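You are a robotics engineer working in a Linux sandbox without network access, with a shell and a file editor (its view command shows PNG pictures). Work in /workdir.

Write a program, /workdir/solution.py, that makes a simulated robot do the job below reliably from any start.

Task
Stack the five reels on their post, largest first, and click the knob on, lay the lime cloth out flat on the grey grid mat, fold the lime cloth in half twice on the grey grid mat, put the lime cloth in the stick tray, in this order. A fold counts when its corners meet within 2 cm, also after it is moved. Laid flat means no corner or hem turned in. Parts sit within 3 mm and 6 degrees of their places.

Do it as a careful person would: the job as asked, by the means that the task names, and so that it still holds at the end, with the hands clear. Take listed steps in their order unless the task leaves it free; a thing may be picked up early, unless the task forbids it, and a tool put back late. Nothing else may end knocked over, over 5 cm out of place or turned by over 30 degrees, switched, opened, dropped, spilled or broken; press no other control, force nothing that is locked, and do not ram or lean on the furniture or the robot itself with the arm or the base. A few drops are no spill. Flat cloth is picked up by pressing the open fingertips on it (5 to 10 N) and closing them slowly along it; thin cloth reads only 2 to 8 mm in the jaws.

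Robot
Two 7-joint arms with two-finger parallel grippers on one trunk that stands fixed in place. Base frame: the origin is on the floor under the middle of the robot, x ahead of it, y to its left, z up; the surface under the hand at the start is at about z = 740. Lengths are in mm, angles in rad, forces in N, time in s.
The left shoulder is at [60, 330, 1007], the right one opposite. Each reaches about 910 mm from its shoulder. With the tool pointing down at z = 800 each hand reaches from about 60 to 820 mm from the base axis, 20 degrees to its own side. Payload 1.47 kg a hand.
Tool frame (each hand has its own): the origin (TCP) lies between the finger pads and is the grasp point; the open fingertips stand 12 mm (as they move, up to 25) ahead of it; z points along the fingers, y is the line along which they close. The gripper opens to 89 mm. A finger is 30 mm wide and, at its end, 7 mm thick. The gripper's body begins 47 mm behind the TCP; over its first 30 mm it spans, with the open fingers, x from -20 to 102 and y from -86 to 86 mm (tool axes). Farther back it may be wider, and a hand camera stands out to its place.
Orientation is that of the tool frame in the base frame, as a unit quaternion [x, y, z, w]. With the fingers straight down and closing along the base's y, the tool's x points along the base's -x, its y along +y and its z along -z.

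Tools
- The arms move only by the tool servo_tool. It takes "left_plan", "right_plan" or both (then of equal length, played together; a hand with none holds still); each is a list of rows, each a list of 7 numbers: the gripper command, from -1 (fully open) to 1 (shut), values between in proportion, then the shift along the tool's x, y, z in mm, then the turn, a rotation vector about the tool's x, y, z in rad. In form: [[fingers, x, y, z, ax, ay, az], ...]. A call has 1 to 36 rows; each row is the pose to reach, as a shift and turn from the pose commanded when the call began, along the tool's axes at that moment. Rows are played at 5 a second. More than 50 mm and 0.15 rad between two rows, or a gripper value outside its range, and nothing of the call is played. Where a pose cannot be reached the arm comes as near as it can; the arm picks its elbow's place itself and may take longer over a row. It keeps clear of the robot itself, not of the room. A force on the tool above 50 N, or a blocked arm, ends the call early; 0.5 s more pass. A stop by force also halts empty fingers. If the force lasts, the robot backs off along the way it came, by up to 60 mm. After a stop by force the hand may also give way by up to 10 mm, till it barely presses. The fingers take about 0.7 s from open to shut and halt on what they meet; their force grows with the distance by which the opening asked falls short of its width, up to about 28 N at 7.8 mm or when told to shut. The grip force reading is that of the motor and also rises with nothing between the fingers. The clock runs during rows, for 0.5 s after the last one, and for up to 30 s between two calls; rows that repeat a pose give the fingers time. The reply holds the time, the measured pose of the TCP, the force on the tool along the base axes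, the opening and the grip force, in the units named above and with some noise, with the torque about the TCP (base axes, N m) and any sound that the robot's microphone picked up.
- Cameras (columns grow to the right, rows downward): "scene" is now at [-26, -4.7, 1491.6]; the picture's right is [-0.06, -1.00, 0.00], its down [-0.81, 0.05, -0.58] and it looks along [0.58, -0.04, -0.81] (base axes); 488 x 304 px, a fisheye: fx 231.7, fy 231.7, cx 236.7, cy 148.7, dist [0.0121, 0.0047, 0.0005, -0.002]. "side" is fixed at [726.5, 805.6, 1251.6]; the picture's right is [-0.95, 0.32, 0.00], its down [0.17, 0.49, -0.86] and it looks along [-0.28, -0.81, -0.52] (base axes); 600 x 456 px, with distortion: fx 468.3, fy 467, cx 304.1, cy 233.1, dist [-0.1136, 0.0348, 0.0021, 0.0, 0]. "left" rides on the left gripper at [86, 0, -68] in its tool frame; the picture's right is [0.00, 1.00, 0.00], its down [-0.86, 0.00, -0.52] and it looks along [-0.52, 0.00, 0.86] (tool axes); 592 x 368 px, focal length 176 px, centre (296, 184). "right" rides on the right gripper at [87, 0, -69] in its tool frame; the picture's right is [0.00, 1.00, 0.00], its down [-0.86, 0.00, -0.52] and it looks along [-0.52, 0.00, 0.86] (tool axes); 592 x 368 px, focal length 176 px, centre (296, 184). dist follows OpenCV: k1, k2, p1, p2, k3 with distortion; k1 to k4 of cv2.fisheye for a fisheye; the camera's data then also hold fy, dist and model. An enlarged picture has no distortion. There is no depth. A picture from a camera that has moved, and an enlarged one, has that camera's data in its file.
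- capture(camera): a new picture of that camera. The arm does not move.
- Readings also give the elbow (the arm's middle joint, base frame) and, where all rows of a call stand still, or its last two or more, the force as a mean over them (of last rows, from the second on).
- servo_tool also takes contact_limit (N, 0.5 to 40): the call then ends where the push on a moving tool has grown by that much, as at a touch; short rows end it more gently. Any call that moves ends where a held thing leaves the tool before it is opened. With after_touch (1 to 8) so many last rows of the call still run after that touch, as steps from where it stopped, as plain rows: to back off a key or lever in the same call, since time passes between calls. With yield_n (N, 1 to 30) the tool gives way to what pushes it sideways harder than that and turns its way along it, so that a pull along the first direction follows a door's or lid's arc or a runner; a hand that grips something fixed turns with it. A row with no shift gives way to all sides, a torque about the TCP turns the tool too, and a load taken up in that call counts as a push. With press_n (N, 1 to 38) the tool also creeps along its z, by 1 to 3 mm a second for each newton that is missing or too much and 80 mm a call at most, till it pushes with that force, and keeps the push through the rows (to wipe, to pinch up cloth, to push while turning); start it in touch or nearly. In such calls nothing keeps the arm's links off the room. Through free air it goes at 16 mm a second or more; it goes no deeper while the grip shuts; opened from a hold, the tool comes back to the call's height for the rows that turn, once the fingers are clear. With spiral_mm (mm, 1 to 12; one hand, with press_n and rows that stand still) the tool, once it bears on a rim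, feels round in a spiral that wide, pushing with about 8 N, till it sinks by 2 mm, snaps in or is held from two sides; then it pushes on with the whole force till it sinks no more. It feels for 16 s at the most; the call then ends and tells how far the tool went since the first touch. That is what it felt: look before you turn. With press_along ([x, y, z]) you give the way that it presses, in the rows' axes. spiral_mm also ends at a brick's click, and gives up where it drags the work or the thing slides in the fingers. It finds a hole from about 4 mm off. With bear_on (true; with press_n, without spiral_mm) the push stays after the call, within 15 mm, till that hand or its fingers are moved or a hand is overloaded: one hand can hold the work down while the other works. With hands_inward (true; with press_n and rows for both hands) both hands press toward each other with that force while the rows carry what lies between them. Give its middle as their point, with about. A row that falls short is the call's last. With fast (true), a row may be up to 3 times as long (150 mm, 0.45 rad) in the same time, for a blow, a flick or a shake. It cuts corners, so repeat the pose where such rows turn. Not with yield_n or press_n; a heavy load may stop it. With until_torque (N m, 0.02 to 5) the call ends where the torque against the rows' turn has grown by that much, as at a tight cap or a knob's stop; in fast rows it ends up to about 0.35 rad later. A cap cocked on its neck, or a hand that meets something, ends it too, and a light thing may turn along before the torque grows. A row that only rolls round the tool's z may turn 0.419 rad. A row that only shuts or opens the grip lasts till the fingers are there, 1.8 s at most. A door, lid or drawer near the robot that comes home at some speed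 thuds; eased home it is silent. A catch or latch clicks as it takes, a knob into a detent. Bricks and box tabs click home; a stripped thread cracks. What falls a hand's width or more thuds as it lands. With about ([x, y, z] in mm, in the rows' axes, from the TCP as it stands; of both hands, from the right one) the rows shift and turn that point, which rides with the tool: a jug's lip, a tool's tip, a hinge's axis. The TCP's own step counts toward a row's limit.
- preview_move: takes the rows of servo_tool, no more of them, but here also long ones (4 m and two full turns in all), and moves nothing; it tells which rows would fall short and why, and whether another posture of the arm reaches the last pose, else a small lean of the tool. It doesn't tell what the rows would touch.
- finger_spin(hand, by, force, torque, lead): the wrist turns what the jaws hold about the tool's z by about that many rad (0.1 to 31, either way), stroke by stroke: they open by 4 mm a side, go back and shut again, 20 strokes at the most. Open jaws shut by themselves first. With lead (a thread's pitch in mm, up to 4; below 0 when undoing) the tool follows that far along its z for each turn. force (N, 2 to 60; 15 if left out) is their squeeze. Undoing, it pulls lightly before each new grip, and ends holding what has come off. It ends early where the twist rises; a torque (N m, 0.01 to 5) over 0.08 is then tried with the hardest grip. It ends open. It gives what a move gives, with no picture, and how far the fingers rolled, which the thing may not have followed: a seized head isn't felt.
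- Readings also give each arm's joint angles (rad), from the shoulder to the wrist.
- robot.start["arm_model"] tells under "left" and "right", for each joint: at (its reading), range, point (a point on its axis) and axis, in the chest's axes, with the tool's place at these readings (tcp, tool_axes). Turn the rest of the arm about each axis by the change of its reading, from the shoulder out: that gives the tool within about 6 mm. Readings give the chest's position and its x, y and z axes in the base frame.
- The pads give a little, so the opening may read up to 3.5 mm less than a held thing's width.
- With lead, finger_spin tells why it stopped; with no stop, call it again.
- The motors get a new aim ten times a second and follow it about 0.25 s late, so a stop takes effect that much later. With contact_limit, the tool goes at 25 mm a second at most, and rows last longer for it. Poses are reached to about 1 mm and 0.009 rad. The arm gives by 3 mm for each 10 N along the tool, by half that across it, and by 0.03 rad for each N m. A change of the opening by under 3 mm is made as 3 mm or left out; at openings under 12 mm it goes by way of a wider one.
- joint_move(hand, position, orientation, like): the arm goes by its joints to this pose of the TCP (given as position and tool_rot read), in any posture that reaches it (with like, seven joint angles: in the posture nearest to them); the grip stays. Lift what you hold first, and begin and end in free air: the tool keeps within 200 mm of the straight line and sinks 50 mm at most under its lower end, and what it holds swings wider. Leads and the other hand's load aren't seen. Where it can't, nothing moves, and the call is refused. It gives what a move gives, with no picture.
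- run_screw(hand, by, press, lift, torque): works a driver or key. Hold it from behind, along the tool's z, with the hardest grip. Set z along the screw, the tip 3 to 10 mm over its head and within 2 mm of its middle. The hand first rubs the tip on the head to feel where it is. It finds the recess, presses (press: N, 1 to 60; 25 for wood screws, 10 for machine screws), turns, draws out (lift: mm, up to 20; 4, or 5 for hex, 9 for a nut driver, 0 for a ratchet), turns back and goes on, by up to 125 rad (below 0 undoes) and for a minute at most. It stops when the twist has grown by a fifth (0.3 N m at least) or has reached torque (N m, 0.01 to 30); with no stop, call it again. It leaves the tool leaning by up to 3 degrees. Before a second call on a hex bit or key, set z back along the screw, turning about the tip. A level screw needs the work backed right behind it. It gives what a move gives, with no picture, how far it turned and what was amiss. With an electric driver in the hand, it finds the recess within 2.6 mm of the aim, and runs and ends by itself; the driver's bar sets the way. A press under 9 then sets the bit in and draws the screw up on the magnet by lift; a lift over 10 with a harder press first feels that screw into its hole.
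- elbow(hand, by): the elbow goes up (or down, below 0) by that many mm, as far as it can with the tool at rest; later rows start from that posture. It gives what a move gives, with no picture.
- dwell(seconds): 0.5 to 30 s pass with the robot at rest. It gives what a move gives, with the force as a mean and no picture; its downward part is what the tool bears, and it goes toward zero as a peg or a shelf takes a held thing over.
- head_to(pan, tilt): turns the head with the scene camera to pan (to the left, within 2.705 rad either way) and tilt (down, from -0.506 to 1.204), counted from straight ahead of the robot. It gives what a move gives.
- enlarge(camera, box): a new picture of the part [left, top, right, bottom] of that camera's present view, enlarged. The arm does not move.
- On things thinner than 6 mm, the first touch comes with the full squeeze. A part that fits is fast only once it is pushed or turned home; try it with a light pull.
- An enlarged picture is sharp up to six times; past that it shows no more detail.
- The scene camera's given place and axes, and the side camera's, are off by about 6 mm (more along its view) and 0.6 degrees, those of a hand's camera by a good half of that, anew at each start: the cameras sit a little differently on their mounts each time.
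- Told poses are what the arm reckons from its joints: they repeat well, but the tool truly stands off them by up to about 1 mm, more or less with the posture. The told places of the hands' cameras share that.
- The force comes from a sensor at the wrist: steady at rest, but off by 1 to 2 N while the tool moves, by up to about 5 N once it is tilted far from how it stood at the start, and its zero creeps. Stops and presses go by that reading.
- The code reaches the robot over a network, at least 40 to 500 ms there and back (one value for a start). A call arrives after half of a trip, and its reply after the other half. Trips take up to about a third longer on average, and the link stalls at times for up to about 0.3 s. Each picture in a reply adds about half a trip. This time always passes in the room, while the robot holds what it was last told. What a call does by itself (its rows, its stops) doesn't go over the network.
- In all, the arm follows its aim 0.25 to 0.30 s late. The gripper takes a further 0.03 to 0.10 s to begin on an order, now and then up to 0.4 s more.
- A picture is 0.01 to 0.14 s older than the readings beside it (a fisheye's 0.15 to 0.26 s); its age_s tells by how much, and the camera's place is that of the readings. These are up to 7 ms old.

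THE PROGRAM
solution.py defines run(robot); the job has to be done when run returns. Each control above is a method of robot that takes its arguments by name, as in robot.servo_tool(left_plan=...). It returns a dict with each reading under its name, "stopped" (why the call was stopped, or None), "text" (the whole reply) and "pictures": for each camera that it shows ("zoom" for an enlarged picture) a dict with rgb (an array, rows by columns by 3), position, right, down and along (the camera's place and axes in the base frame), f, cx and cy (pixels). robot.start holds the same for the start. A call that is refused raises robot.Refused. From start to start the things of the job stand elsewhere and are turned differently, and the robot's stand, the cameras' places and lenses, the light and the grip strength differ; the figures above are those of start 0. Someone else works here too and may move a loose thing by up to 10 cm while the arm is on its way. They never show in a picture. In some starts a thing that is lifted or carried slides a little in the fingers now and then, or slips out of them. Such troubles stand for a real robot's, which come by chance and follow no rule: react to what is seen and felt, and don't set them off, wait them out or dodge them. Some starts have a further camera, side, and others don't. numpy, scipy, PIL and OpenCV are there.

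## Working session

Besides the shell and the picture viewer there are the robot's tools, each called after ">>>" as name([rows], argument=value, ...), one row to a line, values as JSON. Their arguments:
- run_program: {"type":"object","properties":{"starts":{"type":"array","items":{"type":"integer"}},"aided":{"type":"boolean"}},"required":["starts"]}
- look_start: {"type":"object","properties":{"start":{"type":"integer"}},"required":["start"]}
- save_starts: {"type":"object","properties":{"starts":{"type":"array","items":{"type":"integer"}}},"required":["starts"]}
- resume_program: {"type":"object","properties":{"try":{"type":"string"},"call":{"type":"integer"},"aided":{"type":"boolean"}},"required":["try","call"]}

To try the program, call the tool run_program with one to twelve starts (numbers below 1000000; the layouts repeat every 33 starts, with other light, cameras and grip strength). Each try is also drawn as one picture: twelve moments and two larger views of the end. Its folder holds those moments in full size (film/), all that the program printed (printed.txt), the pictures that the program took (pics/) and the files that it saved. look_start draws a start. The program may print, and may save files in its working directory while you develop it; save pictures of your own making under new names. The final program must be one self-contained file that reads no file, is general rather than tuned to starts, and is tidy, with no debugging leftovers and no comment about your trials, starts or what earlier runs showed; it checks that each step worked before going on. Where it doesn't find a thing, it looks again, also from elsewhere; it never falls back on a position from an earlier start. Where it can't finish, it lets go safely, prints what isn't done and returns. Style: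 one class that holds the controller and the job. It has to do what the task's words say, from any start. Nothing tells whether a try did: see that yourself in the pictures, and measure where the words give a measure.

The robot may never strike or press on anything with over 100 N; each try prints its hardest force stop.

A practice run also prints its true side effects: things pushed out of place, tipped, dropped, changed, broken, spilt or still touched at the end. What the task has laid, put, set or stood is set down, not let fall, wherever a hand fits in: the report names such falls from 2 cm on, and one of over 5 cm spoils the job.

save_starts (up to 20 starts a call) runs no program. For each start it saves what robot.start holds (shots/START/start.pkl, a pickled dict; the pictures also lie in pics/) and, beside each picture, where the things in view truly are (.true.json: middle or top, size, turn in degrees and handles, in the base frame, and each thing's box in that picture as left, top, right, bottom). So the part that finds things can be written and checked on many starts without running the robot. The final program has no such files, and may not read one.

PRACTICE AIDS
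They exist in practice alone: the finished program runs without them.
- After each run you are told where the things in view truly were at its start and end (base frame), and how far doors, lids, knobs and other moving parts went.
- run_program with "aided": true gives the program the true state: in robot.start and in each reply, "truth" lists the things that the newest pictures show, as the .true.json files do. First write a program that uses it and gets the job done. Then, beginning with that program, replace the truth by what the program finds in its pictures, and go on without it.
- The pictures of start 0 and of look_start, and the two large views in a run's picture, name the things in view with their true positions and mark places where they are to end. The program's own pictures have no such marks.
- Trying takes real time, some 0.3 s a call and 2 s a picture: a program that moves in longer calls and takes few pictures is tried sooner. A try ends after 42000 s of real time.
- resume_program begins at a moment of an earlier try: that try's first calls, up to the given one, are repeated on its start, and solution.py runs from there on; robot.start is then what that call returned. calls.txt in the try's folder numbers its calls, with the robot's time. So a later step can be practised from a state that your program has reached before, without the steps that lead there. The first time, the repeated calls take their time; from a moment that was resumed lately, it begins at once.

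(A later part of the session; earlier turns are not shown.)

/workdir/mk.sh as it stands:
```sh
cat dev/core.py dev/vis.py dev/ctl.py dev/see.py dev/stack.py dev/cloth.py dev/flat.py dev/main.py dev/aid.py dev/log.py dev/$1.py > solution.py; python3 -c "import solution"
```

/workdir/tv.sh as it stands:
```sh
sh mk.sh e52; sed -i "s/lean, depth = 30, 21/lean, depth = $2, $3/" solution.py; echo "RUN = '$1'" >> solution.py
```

```bash
cd /workdir; cat dev/vis.py
```

```text
def top_view(pictures, centre, half, scale=1.):
    """The pictures redrawn on the level of the centre, and the place of each pixel; rows go along x."""
    x, y = np.meshgrid(*(np.arange(-reach, reach, 1 / scale) for reach in np.broadcast_to(half, 2)), indexing='ij')
    places = centre + np.stack([x, y, 0 * x], -1)
    colours, nearest = np.full(places.shape, np.nan, np.float32), np.full(x.shape, np.inf)
    for picture in pictures:
        seen, (u, v) = sample(picture, places), project(picture, places)
        gains = (colours / (seen + 1))[::3, ::3, 1]
        if np.isfinite(gains).any():
            seen *= np.nanmedian(gains)
        distance = np.hypot(u - picture['rgb'].shape[1] / 2, v - picture['rgb'].shape[0] / 2)
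        better = (distance < nearest) & np.isfinite(seen[..., 0])
        colours[better], nearest[better] = seen[better], distance[better]
    return colours, places


def shades(colours):
    """Redness, blueness and brightness as logarithms, to which light and colour cast only add constants."""
    red, green, blue = np.moveaxis(np.log(np.asarray(colours, np.float32) + 8), -1, 0)
    return np.stack([red - green, blue - green, (red + green + blue) / 6], -1)


def likeness(colours, rings):
    """How well a top view matches, round each pixel, concentric rings of (inner radius, outer radius, colour)."""
    reach = int(rings[-1][1]) + 1
    distance = np.hypot(*np.mgrid[-reach:reach + 1, -reach:reach + 1])
    pattern, mask = np.zeros((*distance.shape, 3), np.float32), np.zeros(distance.shape, np.float32)
    for inner, outer, colour in rings:
        ring = (distance >= inner) & (distance < outer)
        pattern[ring], mask[ring] = shades(colour), 1
    mask /= mask.sum()
    pattern -= np.tensordot(mask, pattern, 2)
    seen = np.nan_to_num(shades(colours) - shades(GREY))
    spread = cv2.filter2D((seen ** 2).sum(2), -1, mask) - (cv2.filter2D(seen, -1, mask) ** 2).sum(2)
    shared = sum(cv2.filter2D(seen[..., k], -1, mask * pattern[..., k]) for k in range(3))
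    own = (mask * (pattern ** 2).sum(2)).sum()
    shown = cv2.filter2D(np.float32(np.isfinite(colours[..., 0])), -1, mask, borderType=cv2.BORDER_CONSTANT)
    return shared / np.sqrt(own * np.maximum(spread, own / 6)) * (shown > .9)


def disc(radius):
    return cv2.getStructuringElement(cv2.MORPH_ELLIPSE, (2 * radius + 1,) * 2)


def prominence(colours, inner, outer):
    """How much whiter a disc round each pixel is than anything on a wider circle."""
    white = ndimage.gaussian_filter(np.log(np.nan_to_num(colours).min(2) + 8), 1.5)
    around = [np.roll(white, np.round(outer * way[:2]).astype(int), (0, 1)) for way in circle(1, 12)[1]]
    return cv2.erode(white, disc(inner)) - np.max(around, 0)


def knob_likeness(colours):
    """How surely a small white lump, with or without a hole, stands at each pixel."""
    filled = cv2.morphologyEx(np.nan_to_num(colours), cv2.MORPH_CLOSE, disc(6)) + 0 * colours
    return np.max([np.minimum(likeness(view, [(0, 10, WHITE), (15, 21, GREY)]), .55 + prominence(view, 5, 20))
                   for view in (colours, filled)], 0)


def reel_likeness(colours, radius, colour):
    return likeness(colours, [(0, 5, DARK), (5.5, 11, WHITE), (11, radius - 3, colour), (radius - 3, radius, WHITE)])


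def circle(radius, count=48):
    """Points on a circle and their outward normals."""
    normals = np.array([along(angle) for angle in np.arange(count) * 2 * np.pi / count])
    return radius * normals, normals


def square(side, yaw):
    """Points on a square and their outward normals."""
    normals = np.repeat([along(yaw + quarter * np.pi / 2) for quarter in range(4)], 12, 0)
    return side * (normals / 2 + np.tile(np.linspace(-.47, .47, 12), 4)[:, None] * np.cross(Z, normals)), normals


def barrel(yaw):
    """Points on the outline of the knob lying along this heading, and their outward normals."""
    halves, ways = vec(KNOB_HEIGHT / 2, KNOB_RADIUS, 1), circle(1)[1]
    points = ways / np.linalg.norm(ways / halves, 4, 1, keepdims=True)
    return points @ turn(Z, -yaw), np.array([unit(slope) for slope in points ** 3 / halves ** 4]) @ turn(Z, -yaw)


def edge_scores(signal, shapes, pixel, blur, floor):
    """For each shape, laid round each pixel: how surely the signal rises across it (or, with several channels, changes)."""
    signal = np.atleast_3d(signal)
    slopes = np.nan_to_num([ndimage.gaussian_filter(signal, (blur, blur, 0), order=order) for order in ((1, 0, 0), (0, 1, 0))])
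    slopes /= np.sqrt((slopes ** 2).sum((0, 3), keepdims=True)) + floor
    scores = np.zeros((len(shapes), *signal.shape[:2]), np.float32)
    for score, (points, normals) in zip(scores, shapes):
        for point, normal in zip(points, np.float32(normals)):
            slope = normal[0] * slopes[0] + normal[1] * slopes[1]
            slope = slope[..., 0] if signal.shape[2] == 1 else np.linalg.norm(slope, axis=2)
            score += np.roll(slope, -np.round(point[:2] / pixel).astype(int), (0, 1)) / len(points)
    return scores


def find_shape(signal, places, shapes, floor, step=1, reach=np.inf):
    """The best edge score of any of the shapes within reach of the view's middle, with its place and the shape's number."""
    signal = ndimage.convolve(np.atleast_3d(signal), np.ones((step, step, 1)) / step ** 2)[::step, ::step]
    places = places[::step, ::step]
    scores = edge_scores(signal, shapes, places[1, 0, 0] - places[0, 0, 0], 1.5, floor)
    scores *= np.linalg.norm(places - places.mean((0, 1)), axis=2) < reach
    number, row, column = np.unravel_index(scores.argmax(), scores.shape)
    return scores.max(), places[row, column], number


def post_likeness(colours):
    """How surely the wooden rim of the post's base runs round each pixel."""
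    hues = shades(colours)[..., :2]
    hues = hues - np.median(hues[np.abs(hues).max(2) < .25], 0) - shades(WOOD)[:2]
    return .25 + edge_scores(np.minimum(np.linalg.norm(hues, axis=2), .35), [circle(BASE_RADIUS, 32)], 1, 2.5, .02)[0]


def find_circle(picture, centre, radius, reach, weights=None, sizes=(1,)):
    """The score and centre of the level circle within reach of the centre at which the weighted colours rise outward.

    Without weights any change of colour counts. A circle that looks larger or smaller is nearer or farther."""
    colours, places = top_view([picture], centre, radius * max(sizes) + reach, 4)
    signal = np.log(colours + 8) if weights is None else np.log(colours + 8) @ unit(weights)
    shapes = [circle(radius * size) for size in sizes]
    score, place, number = find_shape(signal, places, shapes, .06, reach=reach)
    return score, picture['position'] + (place - picture['position']) / sizes[number]


def find_knob(picture, centre):
    """The score and place of the knob near the centre, and its axis: Z if upright, -Z if its hole shows, else level."""
    colours, places = top_view([picture], centre, KNOB_RADIUS + 12, 4)
    yaws = rad(np.arange(0, 180, 6))
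    (score, place, _), (lying, middle, number) = (find_shape(np.log(colours + 8), places, shapes, .06, reach=9)
                                                  for shapes in ([circle(KNOB_RADIUS)], [barrel(yaw) for yaw in yaws]))
    if lying > score + .05:
        return lying, middle, along(yaws[number])
    distance, brightness = np.linalg.norm(places - place, axis=2), colours.mean(2)
    hole = np.percentile(brightness[distance < 4], 30) < .8 * np.percentile(brightness[np.abs(distance - 7.5) < 1], 20)
    return score, place, -Z if hole else Z


def find_rod(picture, tip):
    """The score and place of the rod's round end near the tip; its shaft is seen running toward the camera."""
    away = unit(at(tip - picture['position'], 0))
    points, normals = circle(ROD_RADIUS)
    far, side = normals @ away > 0, np.cross(Z, away)
    flanks = [(ROD_RADIUS * normal - run * away, normal) for normal in (side, -side) for run in range(1, 8)]
    shape = [np.vstack([end[far], flank]) for end, flank in zip((points, normals), zip(*flanks))]
    colours, places = top_view([picture], tip, 20, 4)
    return find_shape(np.log(colours + 8), places, [shape], .06, reach=10)[:2]


def coolness(colours):
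    return np.log(colours[..., 2] + 8) - np.log(colours[..., 0] + 8)


def find_mat(colours, places):
    """The centre of the square that holds the most bluish grey and nothing else but the cloth."""
    grey = np.abs(shades(colours)[..., :2]).max(2) < .35
    bluer = coolness(colours) - np.percentile(coolness(colours)[grey], 30)
    vote = np.where(grey, np.interp(bluer, [0, .18, .36, .5], [-1, 1, 1, -1]), -1)
    score = ndimage.uniform_filter(np.where(lime(colours), .3, vote), int(MAT_SIDE), mode='constant', cval=-1)
    return places.reshape(-1, 3)[score.argmax()]


def find_tray(colours, places, step):
    """The score, centre and yaw of the wooden square."""
    signal = np.where(lime(colours), np.nan, np.maximum(coolness(colours), -.45))
    yaws = rad(np.arange(-45, 45, 2))
    score, place, number = find_shape(signal, places, [square(TRAY_SIDE, yaw) for yaw in yaws], .04, step)
    return score, place, yaws[number]


def relief(colours):
    """Fine detail of a picture as bytes, whatever the light."""
    grey = np.log(np.nan_to_num(colours.mean(2)) + 8)
    return np.clip(128 + 500 * (ndimage.gaussian_filter(grey, 1) - ndimage.gaussian_filter(grey, 5)), 0, 255).astype(np.uint8)


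def match_views(first, second, on_mat):
    """Pixels that show the same spots of the mat in two top views: colours give the shift, the grid the detail."""
    clear = on_mat & ndimage.binary_erosion(np.logical_and(*(view.max(2) > .5 * np.nanmedian(view) for view in (first, second))),
                                            iterations=24)
    inner, (cool_first, cool_second) = np.s_[45:-45, 45:-45], (np.nan_to_num(coolness(view)) for view in (first, second))
    misfit = cv2.matchTemplate(cool_second, cool_first[inner], cv2.TM_SQDIFF, mask=np.uint8(clear[inner]))
    starts = cv2.goodFeaturesToTrack(relief(first), 150, .15, 12, mask=np.uint8(clear))
    if starts is None:
        return np.zeros((2, 0, 2))
    guess = starts + np.float32(cv2.minMaxLoc(misfit)[2]) - 45
    ends, found, _ = cv2.calcOpticalFlowPyrLK(relief(first), relief(second), starts, guess.copy(), winSize=(25, 25), maxLevel=1,
                                              flags=cv2.OPTFLOW_USE_INITIAL_FLOW)
    good = (found[:, 0] > 0) & (np.abs(ends - guess).max((1, 2)) < 10)
    return starts[good, 0], ends[good, 0]


def fit_mount(views, spot, mat):
    """The shift and turn of a hand's camera, in the tool frame, with which its (picture, tool axes) views agree on the mat."""
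    tops = [top_view([picture], spot, 150, 1.5) for picture, _ in views]
    places, matches = tops[0][1], []
    for pair in combinations(range(len(views)), 2):
        pixels = match_views(*(tops[k][0] for k in pair), np.abs(places - mat).max(2) < MAT_SIDE / 2 + 15)
        matches.append([(views[k][0]['position'], views[k][1], places[0, 0] + seen @ np.array([Y, X]) / 1.5)
                        for k, seen in zip(pair, pixels)])

    def misfit(mount, scale):
        def place(position, tool, points):
            origin = position + tool @ mount[:3]
            return onto_plane(origin, origin + (points - position) @ turn(tool @ mount[3:], 1).T, MAT)
        gaps = np.concatenate([(place(*a) - place(*b))[:, :2] for a, b in matches])
        gaps /= np.sqrt(1 + (gaps ** 2).sum(1, keepdims=True) / scale ** 2)
        return np.r_[mount / np.repeat([6, .01], 3), gaps.ravel()]

    mount = np.zeros(6)
    for scale in (10, 2, .6):
        mount = least_squares(misfit, mount, x_scale=np.repeat([1, .003], 3), args=(scale,)).x
    return mount


def lime(colours):
    """The pixels of the cloth: those near its own hue in this light, and the paler ones along their edge."""
    colours = ndimage.gaussian_filter(np.nan_to_num(colours), (.7, .7, 0))
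    red, green, blue = np.moveaxis(colours, -1, 0)
    greenish, hues = np.minimum(.6 * green - blue, 1.02 * green - red) > .4, shades(colours)[..., :2]
    sure = greenish & (hues @ [1, .4] < -.35)
    if sure.any():
        sure = greenish & (hues < np.median(hues[sure], 0) + [.1, .35]).all(2)
    return ndimage.binary_dilation(ndimage.binary_opening(sure, iterations=2), iterations=4) & greenish


def meet(first, second):
    """Where the straight lines through two sets of points cross."""
    ways = [np.linalg.svd(points - points.mean(0), full_matrices=False)[2][0] for points in (first, second)]
    shares = np.linalg.lstsq(np.array([ways[0], -ways[1]]).T, second.mean(0) - first.mean(0), rcond=None)[0]
    return first.mean(0) + shares[0] * ways[0]


def outline_of(colours, places):
    """The cloth as seen from above: its area, centre and anticlockwise edge, and whether all of it shows; or None."""
    labels, count = ndimage.label(lime(colours), np.ones((3, 3)))
    if not count:
        return None
    body = ndimage.binary_fill_holes(labels == 1 + np.argmax(np.bincount(labels.ravel())[1:]))
    shown = ndimage.binary_erosion(np.isfinite(colours[..., 0]), iterations=3)
    contour = max(cv2.findContours(np.uint8(body), cv2.RETR_EXTERNAL, cv2.CHAIN_APPROX_NONE)[0], key=len)[:, 0]
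    edge = ndimage.gaussian_filter1d(places[contour[:, 1], contour[:, 0]], 1.5, axis=0, mode='wrap')
    if np.cross(edge, np.roll(edge, -1, 0))[:, 2].sum() < 0:
        edge = edge[::-1]
    run = np.r_[0, np.cumsum(np.linalg.norm(np.roll(edge, -1, 0) - edge, axis=1))]
    edge = np.array([np.interp(np.arange(run[-1]), run[:-1], axis, period=run[-1]) for axis in edge.T]).T
    return SimpleNamespace(area=body.sum(), centre=places[body].mean(0), edge=edge, whole=shown[body].all())


def yaw_of(outline):
    """The turn, within 45 degrees, of the smallest rectangle round an outline."""
    return wrap(4 * rad(cv2.minAreaRect(np.float32(outline.edge[:, :2]))[2])) / 4


def corners_of(outline, ahead):
    """Near left, near right, far right and far left corner for someone who looks that way."""
    left, corners = np.cross(Z, ahead), []
    for outward in (left - ahead, -left - ahead, ahead - left, ahead + left):
        index = np.argmax(outline.edge @ outward)
        place = meet(*(outline.edge.take(index + way * np.arange(8, 34), 0, mode='wrap') for way in (-1, 1)))
        corners.append(at(place if norm(place - outline.edge[index]) < 9 else outline.edge[index], MAT))
    return np.array(corners)


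def rim_of(outline, point, outward):
    """Where the outline crosses the line that runs outward through the point."""
    offsets = outline.edge - point
    crossing = (np.abs(offsets @ np.cross(Z, outward)) < 10) & ((outline.edge - outline.centre) @ outward > 0)
    return point + outward * np.median(offsets[crossing] @ outward)


def fills_square(outline, side, slack):
    """Whether the outline is a square with this side, to within the slack."""
    corners = corners_of(outline, along(yaw_of(outline)))
    sides = np.linalg.norm(corners - np.roll(corners, 1, 0), axis=1)
    return np.abs(sides - side).max() < slack and abs(np.sqrt(outline.area) - side) < .75 * slack


def bluntness(outline):
    """How far the outline stays short of the point where the hems would meet, at its bluntest corner."""
    indices = [np.linalg.norm((outline.edge - tip)[:, :2], axis=1).argmin() for tip in tips_of(outline)[0]]
    points = [meet(*(outline.edge.take(index + way * np.arange(40, 90), 0, mode='wrap') for way in (-1, 1))) for index in indices]
    return max(norm(point - outline.centre) - (outline.edge - outline.centre).dot(unit(point - outline.centre)).max() for point in points)


def tips_of(outline):
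    """Where an outline reaches farthest in four square directions, anticlockwise, and the ways in which it points there."""
    reaches = outline.edge @ circle(1, 72)[1].T
    indices = reaches.argmax(0)[reaches.max(0).reshape(4, -1).sum(0).argmax()::18]
    behind = [outline.edge.take(index + np.arange(-30, 31), 0, mode='wrap').mean(0) for index in indices]
    return outline.edge[indices], [unit(outline.edge[index] - point) for index, point in zip(indices, behind)]
```

```bash
cd /workdir; sh tv.sh 085_start122 30 21; tail -3 solution.py; ls runs | tail -20; tail -3 runs/085_start122/calls.txt; ls -la --time-style=full-iso runs/085_start122 | head -8
```

```text
        return r
    j.move = spy; j.put_away()
RUN = '085_start122'
085_start119
085_start120
085_start121
085_start122
085_start123
085_start124
086_start118
086_start119
086_start121
086_start124
086_start130
087_start114
087_start118
087_start121
087_start124
087_start130
088_start118
088_start124
088_start125
088_start137
253 392.5 s joint_move
254 392.6 s enlarge
255 395.9 s joint_move
total 49196
drwxr-xr-x   4 agent agent     4096 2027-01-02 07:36:48.271793758 +0000 .
drwxr-xr-x 245 agent agent    12288 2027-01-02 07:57:30.079853124 +0000 ..
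-rw-r--r--   1 agent agent     5449 1970-01-01 00:00:00.000000000 +0000 calls.txt
drwxr-xr-x   2 agent agent     4096 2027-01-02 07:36:48.251793757 +0000 film
-rw-r--r--   1 agent agent  1464327 1970-01-01 00:00:00.000000000 +0000 film.png
-rw-r--r--   1 agent agent  1765561 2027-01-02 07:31:25.333036012 +0000 lay.pkl
drwxr-xr-x   2 agent agent     4096 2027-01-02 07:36:34.956811477 +0000 pics
```

>>> resume_program(try="085_start122", call=238, aided=true)

```text
start 122: the program ran to its end; ended at 393 s after 24 calls; force stops 0; side effects: none; picture: runs/089_start122/film.png
truly, at the start (base frame, mm): ribbon post middle [498.0, 167.0, 794.0], turned 51.0 degrees; purple satin reel middle [648.0, -529.0, 748.0], turned -128.0 degrees; orange satin reel middle [436.0, -114.0, 749.0], turned -13.0 degrees; red satin reel middle [330.0, -198.0, 748.0], turned 79.0 degrees; teal satin reel middle [410.0, 65.0, 748.0], turned 4.0 degrees; pink satin reel middle [701.0, -427.0, 748.0], turned -45.0 degrees; post knob middle [373.0, -319.0, 750.0], turned 112.0 degrees; lime cloth middle [638.0, -185.0, 742.0], its own corners [[454.0, -62.0, 743.0], [515.0, -358.0, 741.0], [812.0, -303.0, 743.0], [752.0, -7.0, 745.0]], 100% lying open; grey grid mat top [635.0, -155.0, 742.0], turned 90.0 degrees; stick tray top [689.0, 183.0, 744.0], turned -90.0 degrees; stick tray middle [689.0, 183.0, 752.0], turned -90.0 degrees; yellow painting t-shirt middle [590.0, -769.0, 765.0], its own corners (two of the hem, then the upper outer ends) [[580.0, -792.0, 741.0], [574.0, -769.0, 793.0], [540.0, -853.0, 741.0], [550.0, -673.0, 741.0]], the middle of its top edge [717.0, -830.0, 747.0], 21% lying open; red tape gun middle [466.0, 494.0, 769.0], turned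 10.0 degrees
truly, at the end (base frame, mm): ribbon post middle [499.0, 168.0, 794.0], turned 51.0 degrees; purple satin reel middle [500.0, 168.0, 764.0], turned -63.0 degrees; orange satin reel middle [499.0, 168.0, 780.0], turned 28.0 degrees; red satin reel middle [499.0, 168.0, 796.0], turned 134.0 degrees; teal satin reel middle [499.0, 168.0, 812.0], turned 8.0 degrees; pink satin reel middle [499.0, 168.0, 828.0], turned 19.0 degrees; post knob middle [499.0, 168.0, 847.0], turned 138.0 degrees; lime cloth middle [692.0, 177.0, 747.0], its own corners [[782.0, 127.0, 746.0], [771.0, 117.0, 745.0], [773.0, 107.0, 746.0], [766.0, 118.0, 747.0]], 28% lying open; grey grid mat top [635.0, -155.0, 742.0], turned 90.0 degrees; stick tray top [689.0, 183.0, 744.0], turned -90.0 degrees; stick tray middle [689.0, 183.0, 752.0], turned -90.0 degrees; shipping label middle [702.0, 475.0, 815.0], turned -90.0 degrees; label feeder middle [728.0, 475.0, 777.0], turned -90.0 degrees; red tape gun middle [466.0, 494.0, 769.0], turned 10.0 degrees
truly, parts that move: brown shipping carton back bottom flap turns from 90 (shut) to 0 (open) degrees: 0 at the start, 0 to 0 on the way, 0 at the end; brown shipping carton right bottom flap turns from 90 (shut) to 0 (open) degrees: -0 at the start, -0 to -0 on the way, -0 at the end; brown shipping carton back wall turns from 90 (shut) to 0 (open) degrees: 178 at the start, 178 to 178 on the way, 178 at the end; brown shipping carton right top flap turns from 90 (shut) to 0 (open) degrees: -0 at the start, -0 to -0 on the way, -0 at the end
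pack 153 [164 149 154 152] yaw 0 [-33 -48] open 0.27 top 769 gap 10 [[4, -3], [-6, 0], [1, -4]]
jaws 12.1
jaws 10.5 [[11, 3], [-5, 3], [-3, -8]]
jaws 10.5 [[11, 11], [-5, 1], [2, -10]]
stowed 153 [151 156 155 152] yaw 10 [  1 -11] open 0.28 top 764 gap 22 [[11, 10], [-5, 1], [2, -10]]
```

```bash
cd /workdir; sh tv.sh 085_start122 30 17
```

```text
(no output)
```

>>> resume_program(try="085_start122", call=238, aided=true)

```text
start 122: the program ran to its end; ended at 472 s after 70 calls; force stops 0; side effects: none; picture: runs/090_start122/film.png
truly, at the start (base frame, mm): ribbon post middle [498.0, 167.0, 794.0], turned 51.0 degrees; purple satin reel middle [648.0, -529.0, 748.0], turned -128.0 degrees; orange satin reel middle [436.0, -114.0, 749.0], turned -13.0 degrees; red satin reel middle [330.0, -198.0, 748.0], turned 79.0 degrees; teal satin reel middle [410.0, 65.0, 748.0], turned 4.0 degrees; pink satin reel middle [701.0, -427.0, 748.0], turned -45.0 degrees; post knob middle [373.0, -319.0, 750.0], turned 112.0 degrees; lime cloth middle [638.0, -185.0, 742.0], its own corners [[454.0, -62.0, 743.0], [515.0, -358.0, 741.0], [812.0, -303.0, 743.0], [752.0, -7.0, 745.0]], 100% lying open; grey grid mat top [635.0, -155.0, 742.0], turned 90.0 degrees; stick tray top [689.0, 183.0, 744.0], turned -90.0 degrees; stick tray middle [689.0, 183.0, 752.0], turned -90.0 degrees; yellow painting t-shirt middle [590.0, -769.0, 765.0], its own corners (two of the hem, then the upper outer ends) [[580.0, -792.0, 741.0], [574.0, -769.0, 793.0], [540.0, -853.0, 741.0], [550.0, -673.0, 741.0]], the middle of its top edge [717.0, -830.0, 747.0], 21% lying open; red tape gun middle [466.0, 494.0, 769.0], turned 10.0 degrees
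truly, at the end (base frame, mm): ribbon post middle [499.0, 168.0, 794.0], turned 51.0 degrees; purple satin reel middle [500.0, 168.0, 764.0], turned -63.0 degrees; orange satin reel middle [499.0, 168.0, 780.0], turned 28.0 degrees; red satin reel middle [499.0, 168.0, 796.0], turned 134.0 degrees; teal satin reel middle [499.0, 168.0, 812.0], turned 8.0 degrees; pink satin reel middle [499.0, 168.0, 828.0], turned 19.0 degrees; post knob middle [499.0, 168.0, 847.0], turned 138.0 degrees; lime cloth middle [681.0, 180.0, 748.0], its own corners [[766.0, 123.0, 745.0], [749.0, 97.0, 745.0], [749.0, 99.0, 746.0], [738.0, 107.0, 747.0]], 28% lying open; grey grid mat top [635.0, -155.0, 742.0], turned 90.0 degrees; stick tray top [689.0, 183.0, 744.0], turned -90.0 degrees; stick tray middle [689.0, 183.0, 752.0], turned -90.0 degrees; shipping label middle [702.0, 475.0, 815.0], turned -90.0 degrees; label feeder middle [728.0, 475.0, 777.0], turned -90.0 degrees; red tape gun middle [466.0, 494.0, 769.0], turned 10.0 degrees
truly, parts that move: brown shipping carton back bottom flap turns from 90 (shut) to 0 (open) degrees: 0 at the start, 0 to 0 on the way, 0 at the end; brown shipping carton right bottom flap turns from 90 (shut) to 0 (open) degrees: -0 at the start, -0 to -0 on the way, -0 at the end; brown shipping carton back wall turns from 90 (shut) to 0 (open) degrees: 178 at the start, 178 to 178 on the way, 178 at the end; brown shipping carton right top flap turns from 90 (shut) to 0 (open) degrees: -0 at the start, -0 to -0 on the way, -0 at the end
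pack 153 [164 150 153 153] yaw 1 [-33 -48] open 0.27 top 769 gap 10 [[4, -3], [-6, 0], [1, -4]]
jaws 0.0
jaws 0.0 [[7, -1], [-7, 0], [1, -3]]
jaws 0.0 [[7, -1], [-7, 0], [1, -3]]
  stop: servo_tool stopped in row 6 (left hand): the held thing left the tool; the commanded pose i
jaws 0.0 [[14, 10], [-7, 0], [0, -3]]
jaws 0.0 [[14, 10], [-7, 0], [0, -3]]
jaws 1.9 [[27, 14], [-6, 9], [-1, -2]]
jaws 1.9 [[18, 26], [-11, 10], [0, 2]]
stowed 155 [147 164 146 156] yaw -1 [-8 -6] open 0.28 top 763 gap 32 [[17, 26], [-11, 10], [0, 2]]
```

```bash
cd /workdir; sh tv.sh 085_start122 45 19
```

```text
(no output)
```

>>> resume_program(try="085_start122", call=238, aided=true)

```text
start 122: the program ran to its end; ended at 395 s after 24 calls; force stops 0; side effects: none; picture: runs/091_start122/film.png
truly, at the start (base frame, mm): ribbon post middle [498.0, 167.0, 794.0], turned 51.0 degrees; purple satin reel middle [648.0, -529.0, 748.0], turned -128.0 degrees; orange satin reel middle [436.0, -114.0, 749.0], turned -13.0 degrees; red satin reel middle [330.0, -198.0, 748.0], turned 79.0 degrees; teal satin reel middle [410.0, 65.0, 748.0], turned 4.0 degrees; pink satin reel middle [701.0, -427.0, 748.0], turned -45.0 degrees; post knob middle [373.0, -319.0, 750.0], turned 112.0 degrees; lime cloth middle [638.0, -185.0, 742.0], its own corners [[454.0, -62.0, 743.0], [515.0, -358.0, 741.0], [812.0, -303.0, 743.0], [752.0, -7.0, 745.0]], 100% lying open; grey grid mat top [635.0, -155.0, 742.0], turned 90.0 degrees; stick tray top [689.0, 183.0, 744.0], turned -90.0 degrees; stick tray middle [689.0, 183.0, 752.0], turned -90.0 degrees; yellow painting t-shirt middle [590.0, -769.0, 765.0], its own corners (two of the hem, then the upper outer ends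) [[580.0, -792.0, 741.0], [574.0, -769.0, 793.0], [540.0, -853.0, 741.0], [550.0, -673.0, 741.0]], the middle of its top edge [717.0, -830.0, 747.0], 21% lying open; red tape gun middle [466.0, 494.0, 769.0], turned 10.0 degrees
truly, at the end (base frame, mm): ribbon post middle [499.0, 168.0, 794.0], turned 51.0 degrees; purple satin reel middle [500.0, 168.0, 764.0], turned -63.0 degrees; orange satin reel middle [499.0, 168.0, 780.0], turned 28.0 degrees; red satin reel middle [499.0, 168.0, 796.0], turned 134.0 degrees; teal satin reel middle [499.0, 168.0, 812.0], turned 8.0 degrees; pink satin reel middle [499.0, 168.0, 828.0], turned 19.0 degrees; post knob middle [499.0, 168.0, 847.0], turned 138.0 degrees; lime cloth middle [686.0, 177.0, 747.0], its own corners [[768.0, 114.0, 748.0], [763.0, 109.0, 745.0], [765.0, 107.0, 746.0], [755.0, 112.0, 747.0]], 27% lying open; grey grid mat top [635.0, -155.0, 742.0], turned 90.0 degrees; stick tray top [689.0, 183.0, 744.0], turned -90.0 degrees; stick tray middle [689.0, 183.0, 752.0], turned -90.0 degrees; shipping label middle [702.0, 475.0, 815.0], turned -90.0 degrees; label feeder middle [728.0, 475.0, 777.0], turned -90.0 degrees; red tape gun middle [466.0, 494.0, 769.0], turned 10.0 degrees
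truly, parts that move: brown shipping carton back bottom flap turns from 90 (shut) to 0 (open) degrees: 0 at the start, 0 to 0 on the way, 0 at the end; brown shipping carton right bottom flap turns from 90 (shut) to 0 (open) degrees: -0 at the start, -0 to -0 on the way, -0 at the end; brown shipping carton back wall turns from 90 (shut) to 0 (open) degrees: 178 at the start, 178 to 178 on the way, 178 at the end; brown shipping carton right top flap turns from 90 (shut) to 0 (open) degrees: -0 at the start, -0 to -0 on the way, -0 at the end
pack 153 [164 150 153 153] yaw 1 [-33 -48] open 0.27 top 769 gap 10 [[4, -3], [-6, 0], [1, -4]]
jaws 11.5
jaws 11.5 [[6, 1], [-6, 4], [-1, -4]]
jaws 11.5 [[5, 6], [-8, 3], [2, -2]]
stowed 152 [155 156 155 151] yaw 4 [-6 -9] open 0.27 top 768 gap 13 [[5, 5], [-8, 3], [2, -2]]
```

```bash
cd /workdir; sh tv.sh 085_start122 45 22
```

```text
(no output)
```

>>> resume_program(try="085_start122", call=238, aided=true)

```text
start 122: the program ran to its end; ended at 394 s after 24 calls; force stops 0; side effects: none; picture: runs/092_start122/film.png
truly, at the start (base frame, mm): ribbon post middle [498.0, 167.0, 794.0], turned 51.0 degrees; purple satin reel middle [648.0, -529.0, 748.0], turned -128.0 degrees; orange satin reel middle [436.0, -114.0, 749.0], turned -13.0 degrees; red satin reel middle [330.0, -198.0, 748.0], turned 79.0 degrees; teal satin reel middle [410.0, 65.0, 748.0], turned 4.0 degrees; pink satin reel middle [701.0, -427.0, 748.0], turned -45.0 degrees; post knob middle [373.0, -319.0, 750.0], turned 112.0 degrees; lime cloth middle [638.0, -185.0, 742.0], its own corners [[454.0, -62.0, 743.0], [515.0, -358.0, 741.0], [812.0, -303.0, 743.0], [752.0, -7.0, 745.0]], 100% lying open; grey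 grid mat top [635.0, -155.0, 742.0], turned 90.0 degrees; stick tray top [689.0, 183.0, 744.0], turned -90.0 degrees; stick tray middle [689.0, 183.0, 752.0], turned -90.0 degrees; yellow painting t-shirt middle [590.0, -769.0, 765.0], its own corners (two of the hem, then the upper outer ends) [[580.0, -792.0, 741.0], [574.0, -769.0, 793.0], [540.0, -853.0, 741.0], [550.0, -673.0, 741.0]], the middle of its top edge [717.0, -830.0, 747.0], 21% lying open; red tape gun middle [466.0, 494.0, 769.0], turned 10.0 degrees
truly, at the end (base frame, mm): ribbon post middle [499.0, 168.0, 794.0], turned 51.0 degrees; purple satin reel middle [500.0, 168.0, 764.0], turned -63.0 degrees; orange satin reel middle [499.0, 168.0, 780.0], turned 28.0 degrees; red satin reel middle [499.0, 168.0, 796.0], turned 134.0 degrees; teal satin reel middle [499.0, 168.0, 812.0], turned 8.0 degrees; pink satin reel middle [499.0, 168.0, 828.0], turned 19.0 degrees; post knob middle [499.0, 168.0, 847.0], turned 138.0 degrees; lime cloth middle [689.0, 179.0, 748.0], its own corners [[774.0, 118.0, 747.0], [768.0, 116.0, 745.0], [769.0, 113.0, 746.0], [761.0, 117.0, 747.0]], 27% lying open; grey grid mat top [635.0, -155.0, 742.0], turned 90.0 degrees; stick tray top [689.0, 183.0, 744.0], turned -90.0 degrees; stick tray middle [689.0, 183.0, 752.0], turned -90.0 degrees; shipping label middle [702.0, 475.0, 815.0], turned -90.0 degrees; label feeder middle [728.0, 475.0, 777.0], turned -90.0 degrees; red tape gun middle [466.0, 494.0, 769.0], turned 10.0 degrees
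truly, parts that move: brown shipping carton back bottom flap turns from 90 (shut) to 0 (open) degrees: 0 at the start, 0 to 0 on the way, 0 at the end; brown shipping carton right bottom flap turns from 90 (shut) to 0 (open) degrees: -0 at the start, -0 to -0 on the way, -0 at the end; brown shipping carton back wall turns from 90 (shut) to 0 (open) degrees: 178 at the start, 178 to 178 on the way, 178 at the end; brown shipping carton right top flap turns from 90 (shut) to 0 (open) degrees: -0 at the start, -0 to -0 on the way, -0 at the end
pack 153 [164 150 153 153] yaw 1 [-33 -48] open 0.27 top 769 gap 10 [[4, -3], [-6, 0], [1, -4]]
jaws 12.1
jaws 12.1 [[7, -1], [-6, 2], [0, -4]]
jaws 12.1 [[6, 3], [-7, 1], [1, -3]]
stowed 151 [149 154 156 148] yaw 8 [-4 -7] open 0.27 top 765 gap 13 [[6, 2], [-7, 1], [1, -3]]
```

```bash
cd /workdir; for s in 113 114 115 116 117 119 120 121 122 123 124; do echo $s $(grep -h -E "pack|stowed" runs/085_start$s/printed.txt | sed 's/.*pack/pack/' | cut -c1-120); done
```

```text
113 pack 151 [165 145 151 151] yaw 0 [-12 -69] open 0.26 top 768 gap 10 [[-2, -7], [-8, -6], [-2, -2]] stowed 150 [151 148 154 147] yaw 23 [ 4 -6] open 0.27 top 772 gap 15 [[7, 5], [-3, -6], [0, -2]]
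114 pack 152 [162 145 152 154] yaw -1 [-99 -90] open 0.26 top 768 gap 13 [[3, -12], [-9, -10], [0, -4]] stowed 150 [155 146 150 147] yaw 2 [-8 -6] open 0.28 top 764 gap 15 [[8, -3], [-6, -7], [0, -3]]
115 pack 152 [163 145 153 154] yaw -2 [-31 -52] open 0.27 top 770 gap 11 [[3, -10], [-8, -7], [0, -5]] stowed 150 [147 153 147 152] yaw 9 [-2 -6] open 0.27 top 765 gap 14 [[0, -5], [-13, -6], [0, -5]]
116 pack 152 [164 143 155 154] yaw 1 [-97 -56] open 0.27 top 768 gap 11 [[1, -11], [-7, -9], [0, -4]] stowed 149 [152 144 154 149] yaw 5 [-4 -4] open 0.27 top 764 gap 14 [[9, -4], [-5, -6], [0, -3]]
117 pack 152 [160 149 150 153] yaw -5 [-81 -54] open 0.27 top 769 gap 18 [[-4, -17], [-7, -17], [-1, -3]] stowed 150 [153 145 161 149] yaw -3 [-12 -4] open 0.27 top 766 gap 11 [[9, -5], [-2, -7], [-1, -2]]
119 pack 152 [166 146 151 150] yaw -3 [ 11 -53] open 0.26 top 771 gap 13 [[0, -6], [-10, -8], [-1, -4]] stowed 151 [146 156 137 150] yaw -4 [-6 -4] open 0.28 top 765 gap 18 [[-6, 3], [-18, -2], [-1, -4]]
120 pack 153 [164 149 152 151] yaw 1 [ 10 -47] open 0.27 top 770 gap 10 [[3, -4], [-7, -1], [1, -4]] stowed 150 [147 152 156 147] yaw 5 [-5 -6] open 0.27 top 765 gap 14 [[8, 4], [-6, 4], [3, -3]]
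121 pack 152 [161 148 151 154] yaw -3 [-96 -52] open 0.26 top 765 gap 15 [[-5, -14], [-5, -11], [-1, -3]] stowed 150 [152 146 161 148] yaw 2 [-3 -6] open 0.27 top 765 gap 13 [[12, -3], [-1, -6], [0, -2]]
122 pack 153 [164 150 154 153] yaw 0 [-34 -49] open 0.27 top 768 gap 9 [[4, 0], [-4, 3], [2, -4]] stowed 158 [157 163 143 158] yaw 0 [-9 -9] open 0.29 top 764 gap 26 [[12, 22], [-2, 20], [1, -2]]
123 pack 152 [165 145 154 153] yaw -1 [ 10 -49] open 0.26 top 769 gap 9 [[0, -9], [-6, -4], [0, -2]] stowed 148 [142 152 141 147] yaw 10 [-3 -5] open 0.27 top 764 gap 13 [[-1, -3], [-12, -3], [0, -2]]
124 pack 152 [164 145 155 154] yaw -1 [-31 -50] open 0.27 top 769 gap 13 [[3, -9], [-9, -6], [0, -3]] stowed 150 [143 153 142 148] yaw 1 [-8 -4] open 0.27 top 764 gap 16 [[-3, -4], [-15, -3], [1, -3]]
```

```bash
cd /workdir; sh tv.sh 085_start117 45 22; sed -n 296,304p runs/085_start117/calls.txt; sed -n 234,242p runs/085_start122/calls.txt; tail -24 runs/085_start119/calls.txt | head -8; wc -l runs/085_start119/calls.txt runs/085_start122/calls.txt
```

```text
296 432.5 s servo_tool
297 435.6 s joint_move
298 437.9 s joint_move
299 438.8 s servo_tool
300 438.9 s enlarge
301 440.0 s servo_tool
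302 442.3 s joint_move
303 444.9 s joint_move
304 445.0 s enlarge
234 352.4 s servo_tool
235 356.3 s joint_move
236 359.5 s joint_move
237 361.3 s servo_tool
238 361.4 s enlarge
239 362.6 s servo_tool
240 364.9 s joint_move
241 368.1 s joint_move
242 368.2 s enlarge
300 468.4 s servo_tool
301 469.8 s servo_tool
302 471.4 s servo_tool
303 475.3 s joint_move
304 478.5 s joint_move
305 480.3 s servo_tool
306 480.3 s enlarge
307 481.5 s servo_tool
  323 runs/085_start119/calls.txt
  255 runs/085_start122/calls.txt
  578 total
```

>>> resume_program(try="085_start117", call=300, aided=true)

```text
start 117: the program ran to its end; ended at 480 s after 24 calls; force stops 0; side effects: none; picture: runs/093_start117/film.png
truly, at the start (base frame, mm): ribbon post middle [446.0, -254.0, 794.0], turned -83.0 degrees; purple satin reel middle [573.0, -582.0, 748.0], turned -124.0 degrees; orange satin reel middle [359.0, -8.0, 748.0], turned 4.0 degrees; red satin reel middle [705.0, -574.0, 748.0], turned -8.0 degrees; teal satin reel middle [565.0, 114.0, 748.0], turned 121.0 degrees; pink satin reel middle [472.0, -477.0, 748.0], turned -93.0 degrees; post knob middle [585.0, -464.0, 750.0], turned -1.0 degrees; lime cloth middle [689.0, -234.0, 742.0], its own corners [[512.0, -100.0, 743.0], [555.0, -399.0, 743.0], [856.0, -362.0, 743.0], [813.0, -63.0, 745.0]], 100% lying open; grey grid mat top [685.0, -255.0, 742.0], turned 90.0 degrees; stick tray top [735.0, 70.0, 744.0], turned -90.0 degrees; stick tray middle [735.0, 70.0, 752.0], turned -90.0 degrees; red tape gun middle [516.0, 394.0, 769.0], turned 10.0 degrees
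truly, at the end (base frame, mm): ribbon post middle [445.0, -253.0, 794.0], turned -83.0 degrees; purple satin reel middle [446.0, -253.0, 764.0], turned -49.0 degrees; orange satin reel middle [445.0, -252.0, 780.0], turned -8.0 degrees; red satin reel middle [445.0, -253.0, 796.0], turned 38.0 degrees; teal satin reel middle [445.0, -253.0, 812.0], turned 125.0 degrees; pink satin reel middle [445.0, -253.0, 828.0], turned 13.0 degrees; post knob middle [445.0, -253.0, 847.0], turned 57.0 degrees; lime cloth middle [731.0, 62.0, 747.0], its own corners [[809.0, -14.0, 747.0], [802.0, -5.0, 745.0], [802.0, -8.0, 745.0], [799.0, -14.0, 745.0]], 27% lying open; grey grid mat top [685.0, -255.0, 742.0], turned 90.0 degrees; stick tray top [735.0, 70.0, 744.0], turned -90.0 degrees; stick tray middle [735.0, 70.0, 752.0], turned -90.0 degrees; shipping label middle [752.0, 375.0, 815.0], turned -90.0 degrees; label feeder middle [778.0, 375.0, 777.0], turned -90.0 degrees; red tape gun middle [516.0, 394.0, 769.0], turned 10.0 degrees
truly, parts that move: brown shipping carton back bottom flap turns from 90 (shut) to 0 (open) degrees: 0 at the start, 0 to 0 on the way, 0 at the end; brown shipping carton right bottom flap turns from 90 (shut) to 0 (open) degrees: -0 at the start, -0 to -0 on the way, -0 at the end; brown shipping carton front bottom flap turns from 90 (shut) to 0 (open) degrees: 0 at the start, 0 to 0 on the way, 0 at the end; brown shipping carton left bottom flap turns from 90 (shut) to 0 (open) degrees: 0 at the start, 0 to 0 on the way, 0 at the end; brown shipping carton right top flap turns from 90 (shut) to 0 (open) degrees: -0 at the start, -0 to -0 on the way, -0 at the end
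pack 153 [162 151 153 154] yaw -4 [-82 -54] open 0.27 top 771 gap 19 [[-6, -18], [-9, -17], [-1, -4]]
jaws 2.9
jaws 2.9 [[2, -12], [-6, -9], [-2, -4]]
jaws 2.9 [[7, -9], [-3, -9], [0, -3]]
stowed 150 [154 146 157 150] yaw -0 [-5 -6] open 0.27 top 766 gap 12 [[7, -9], [-3, -9], [0, -3]]
```

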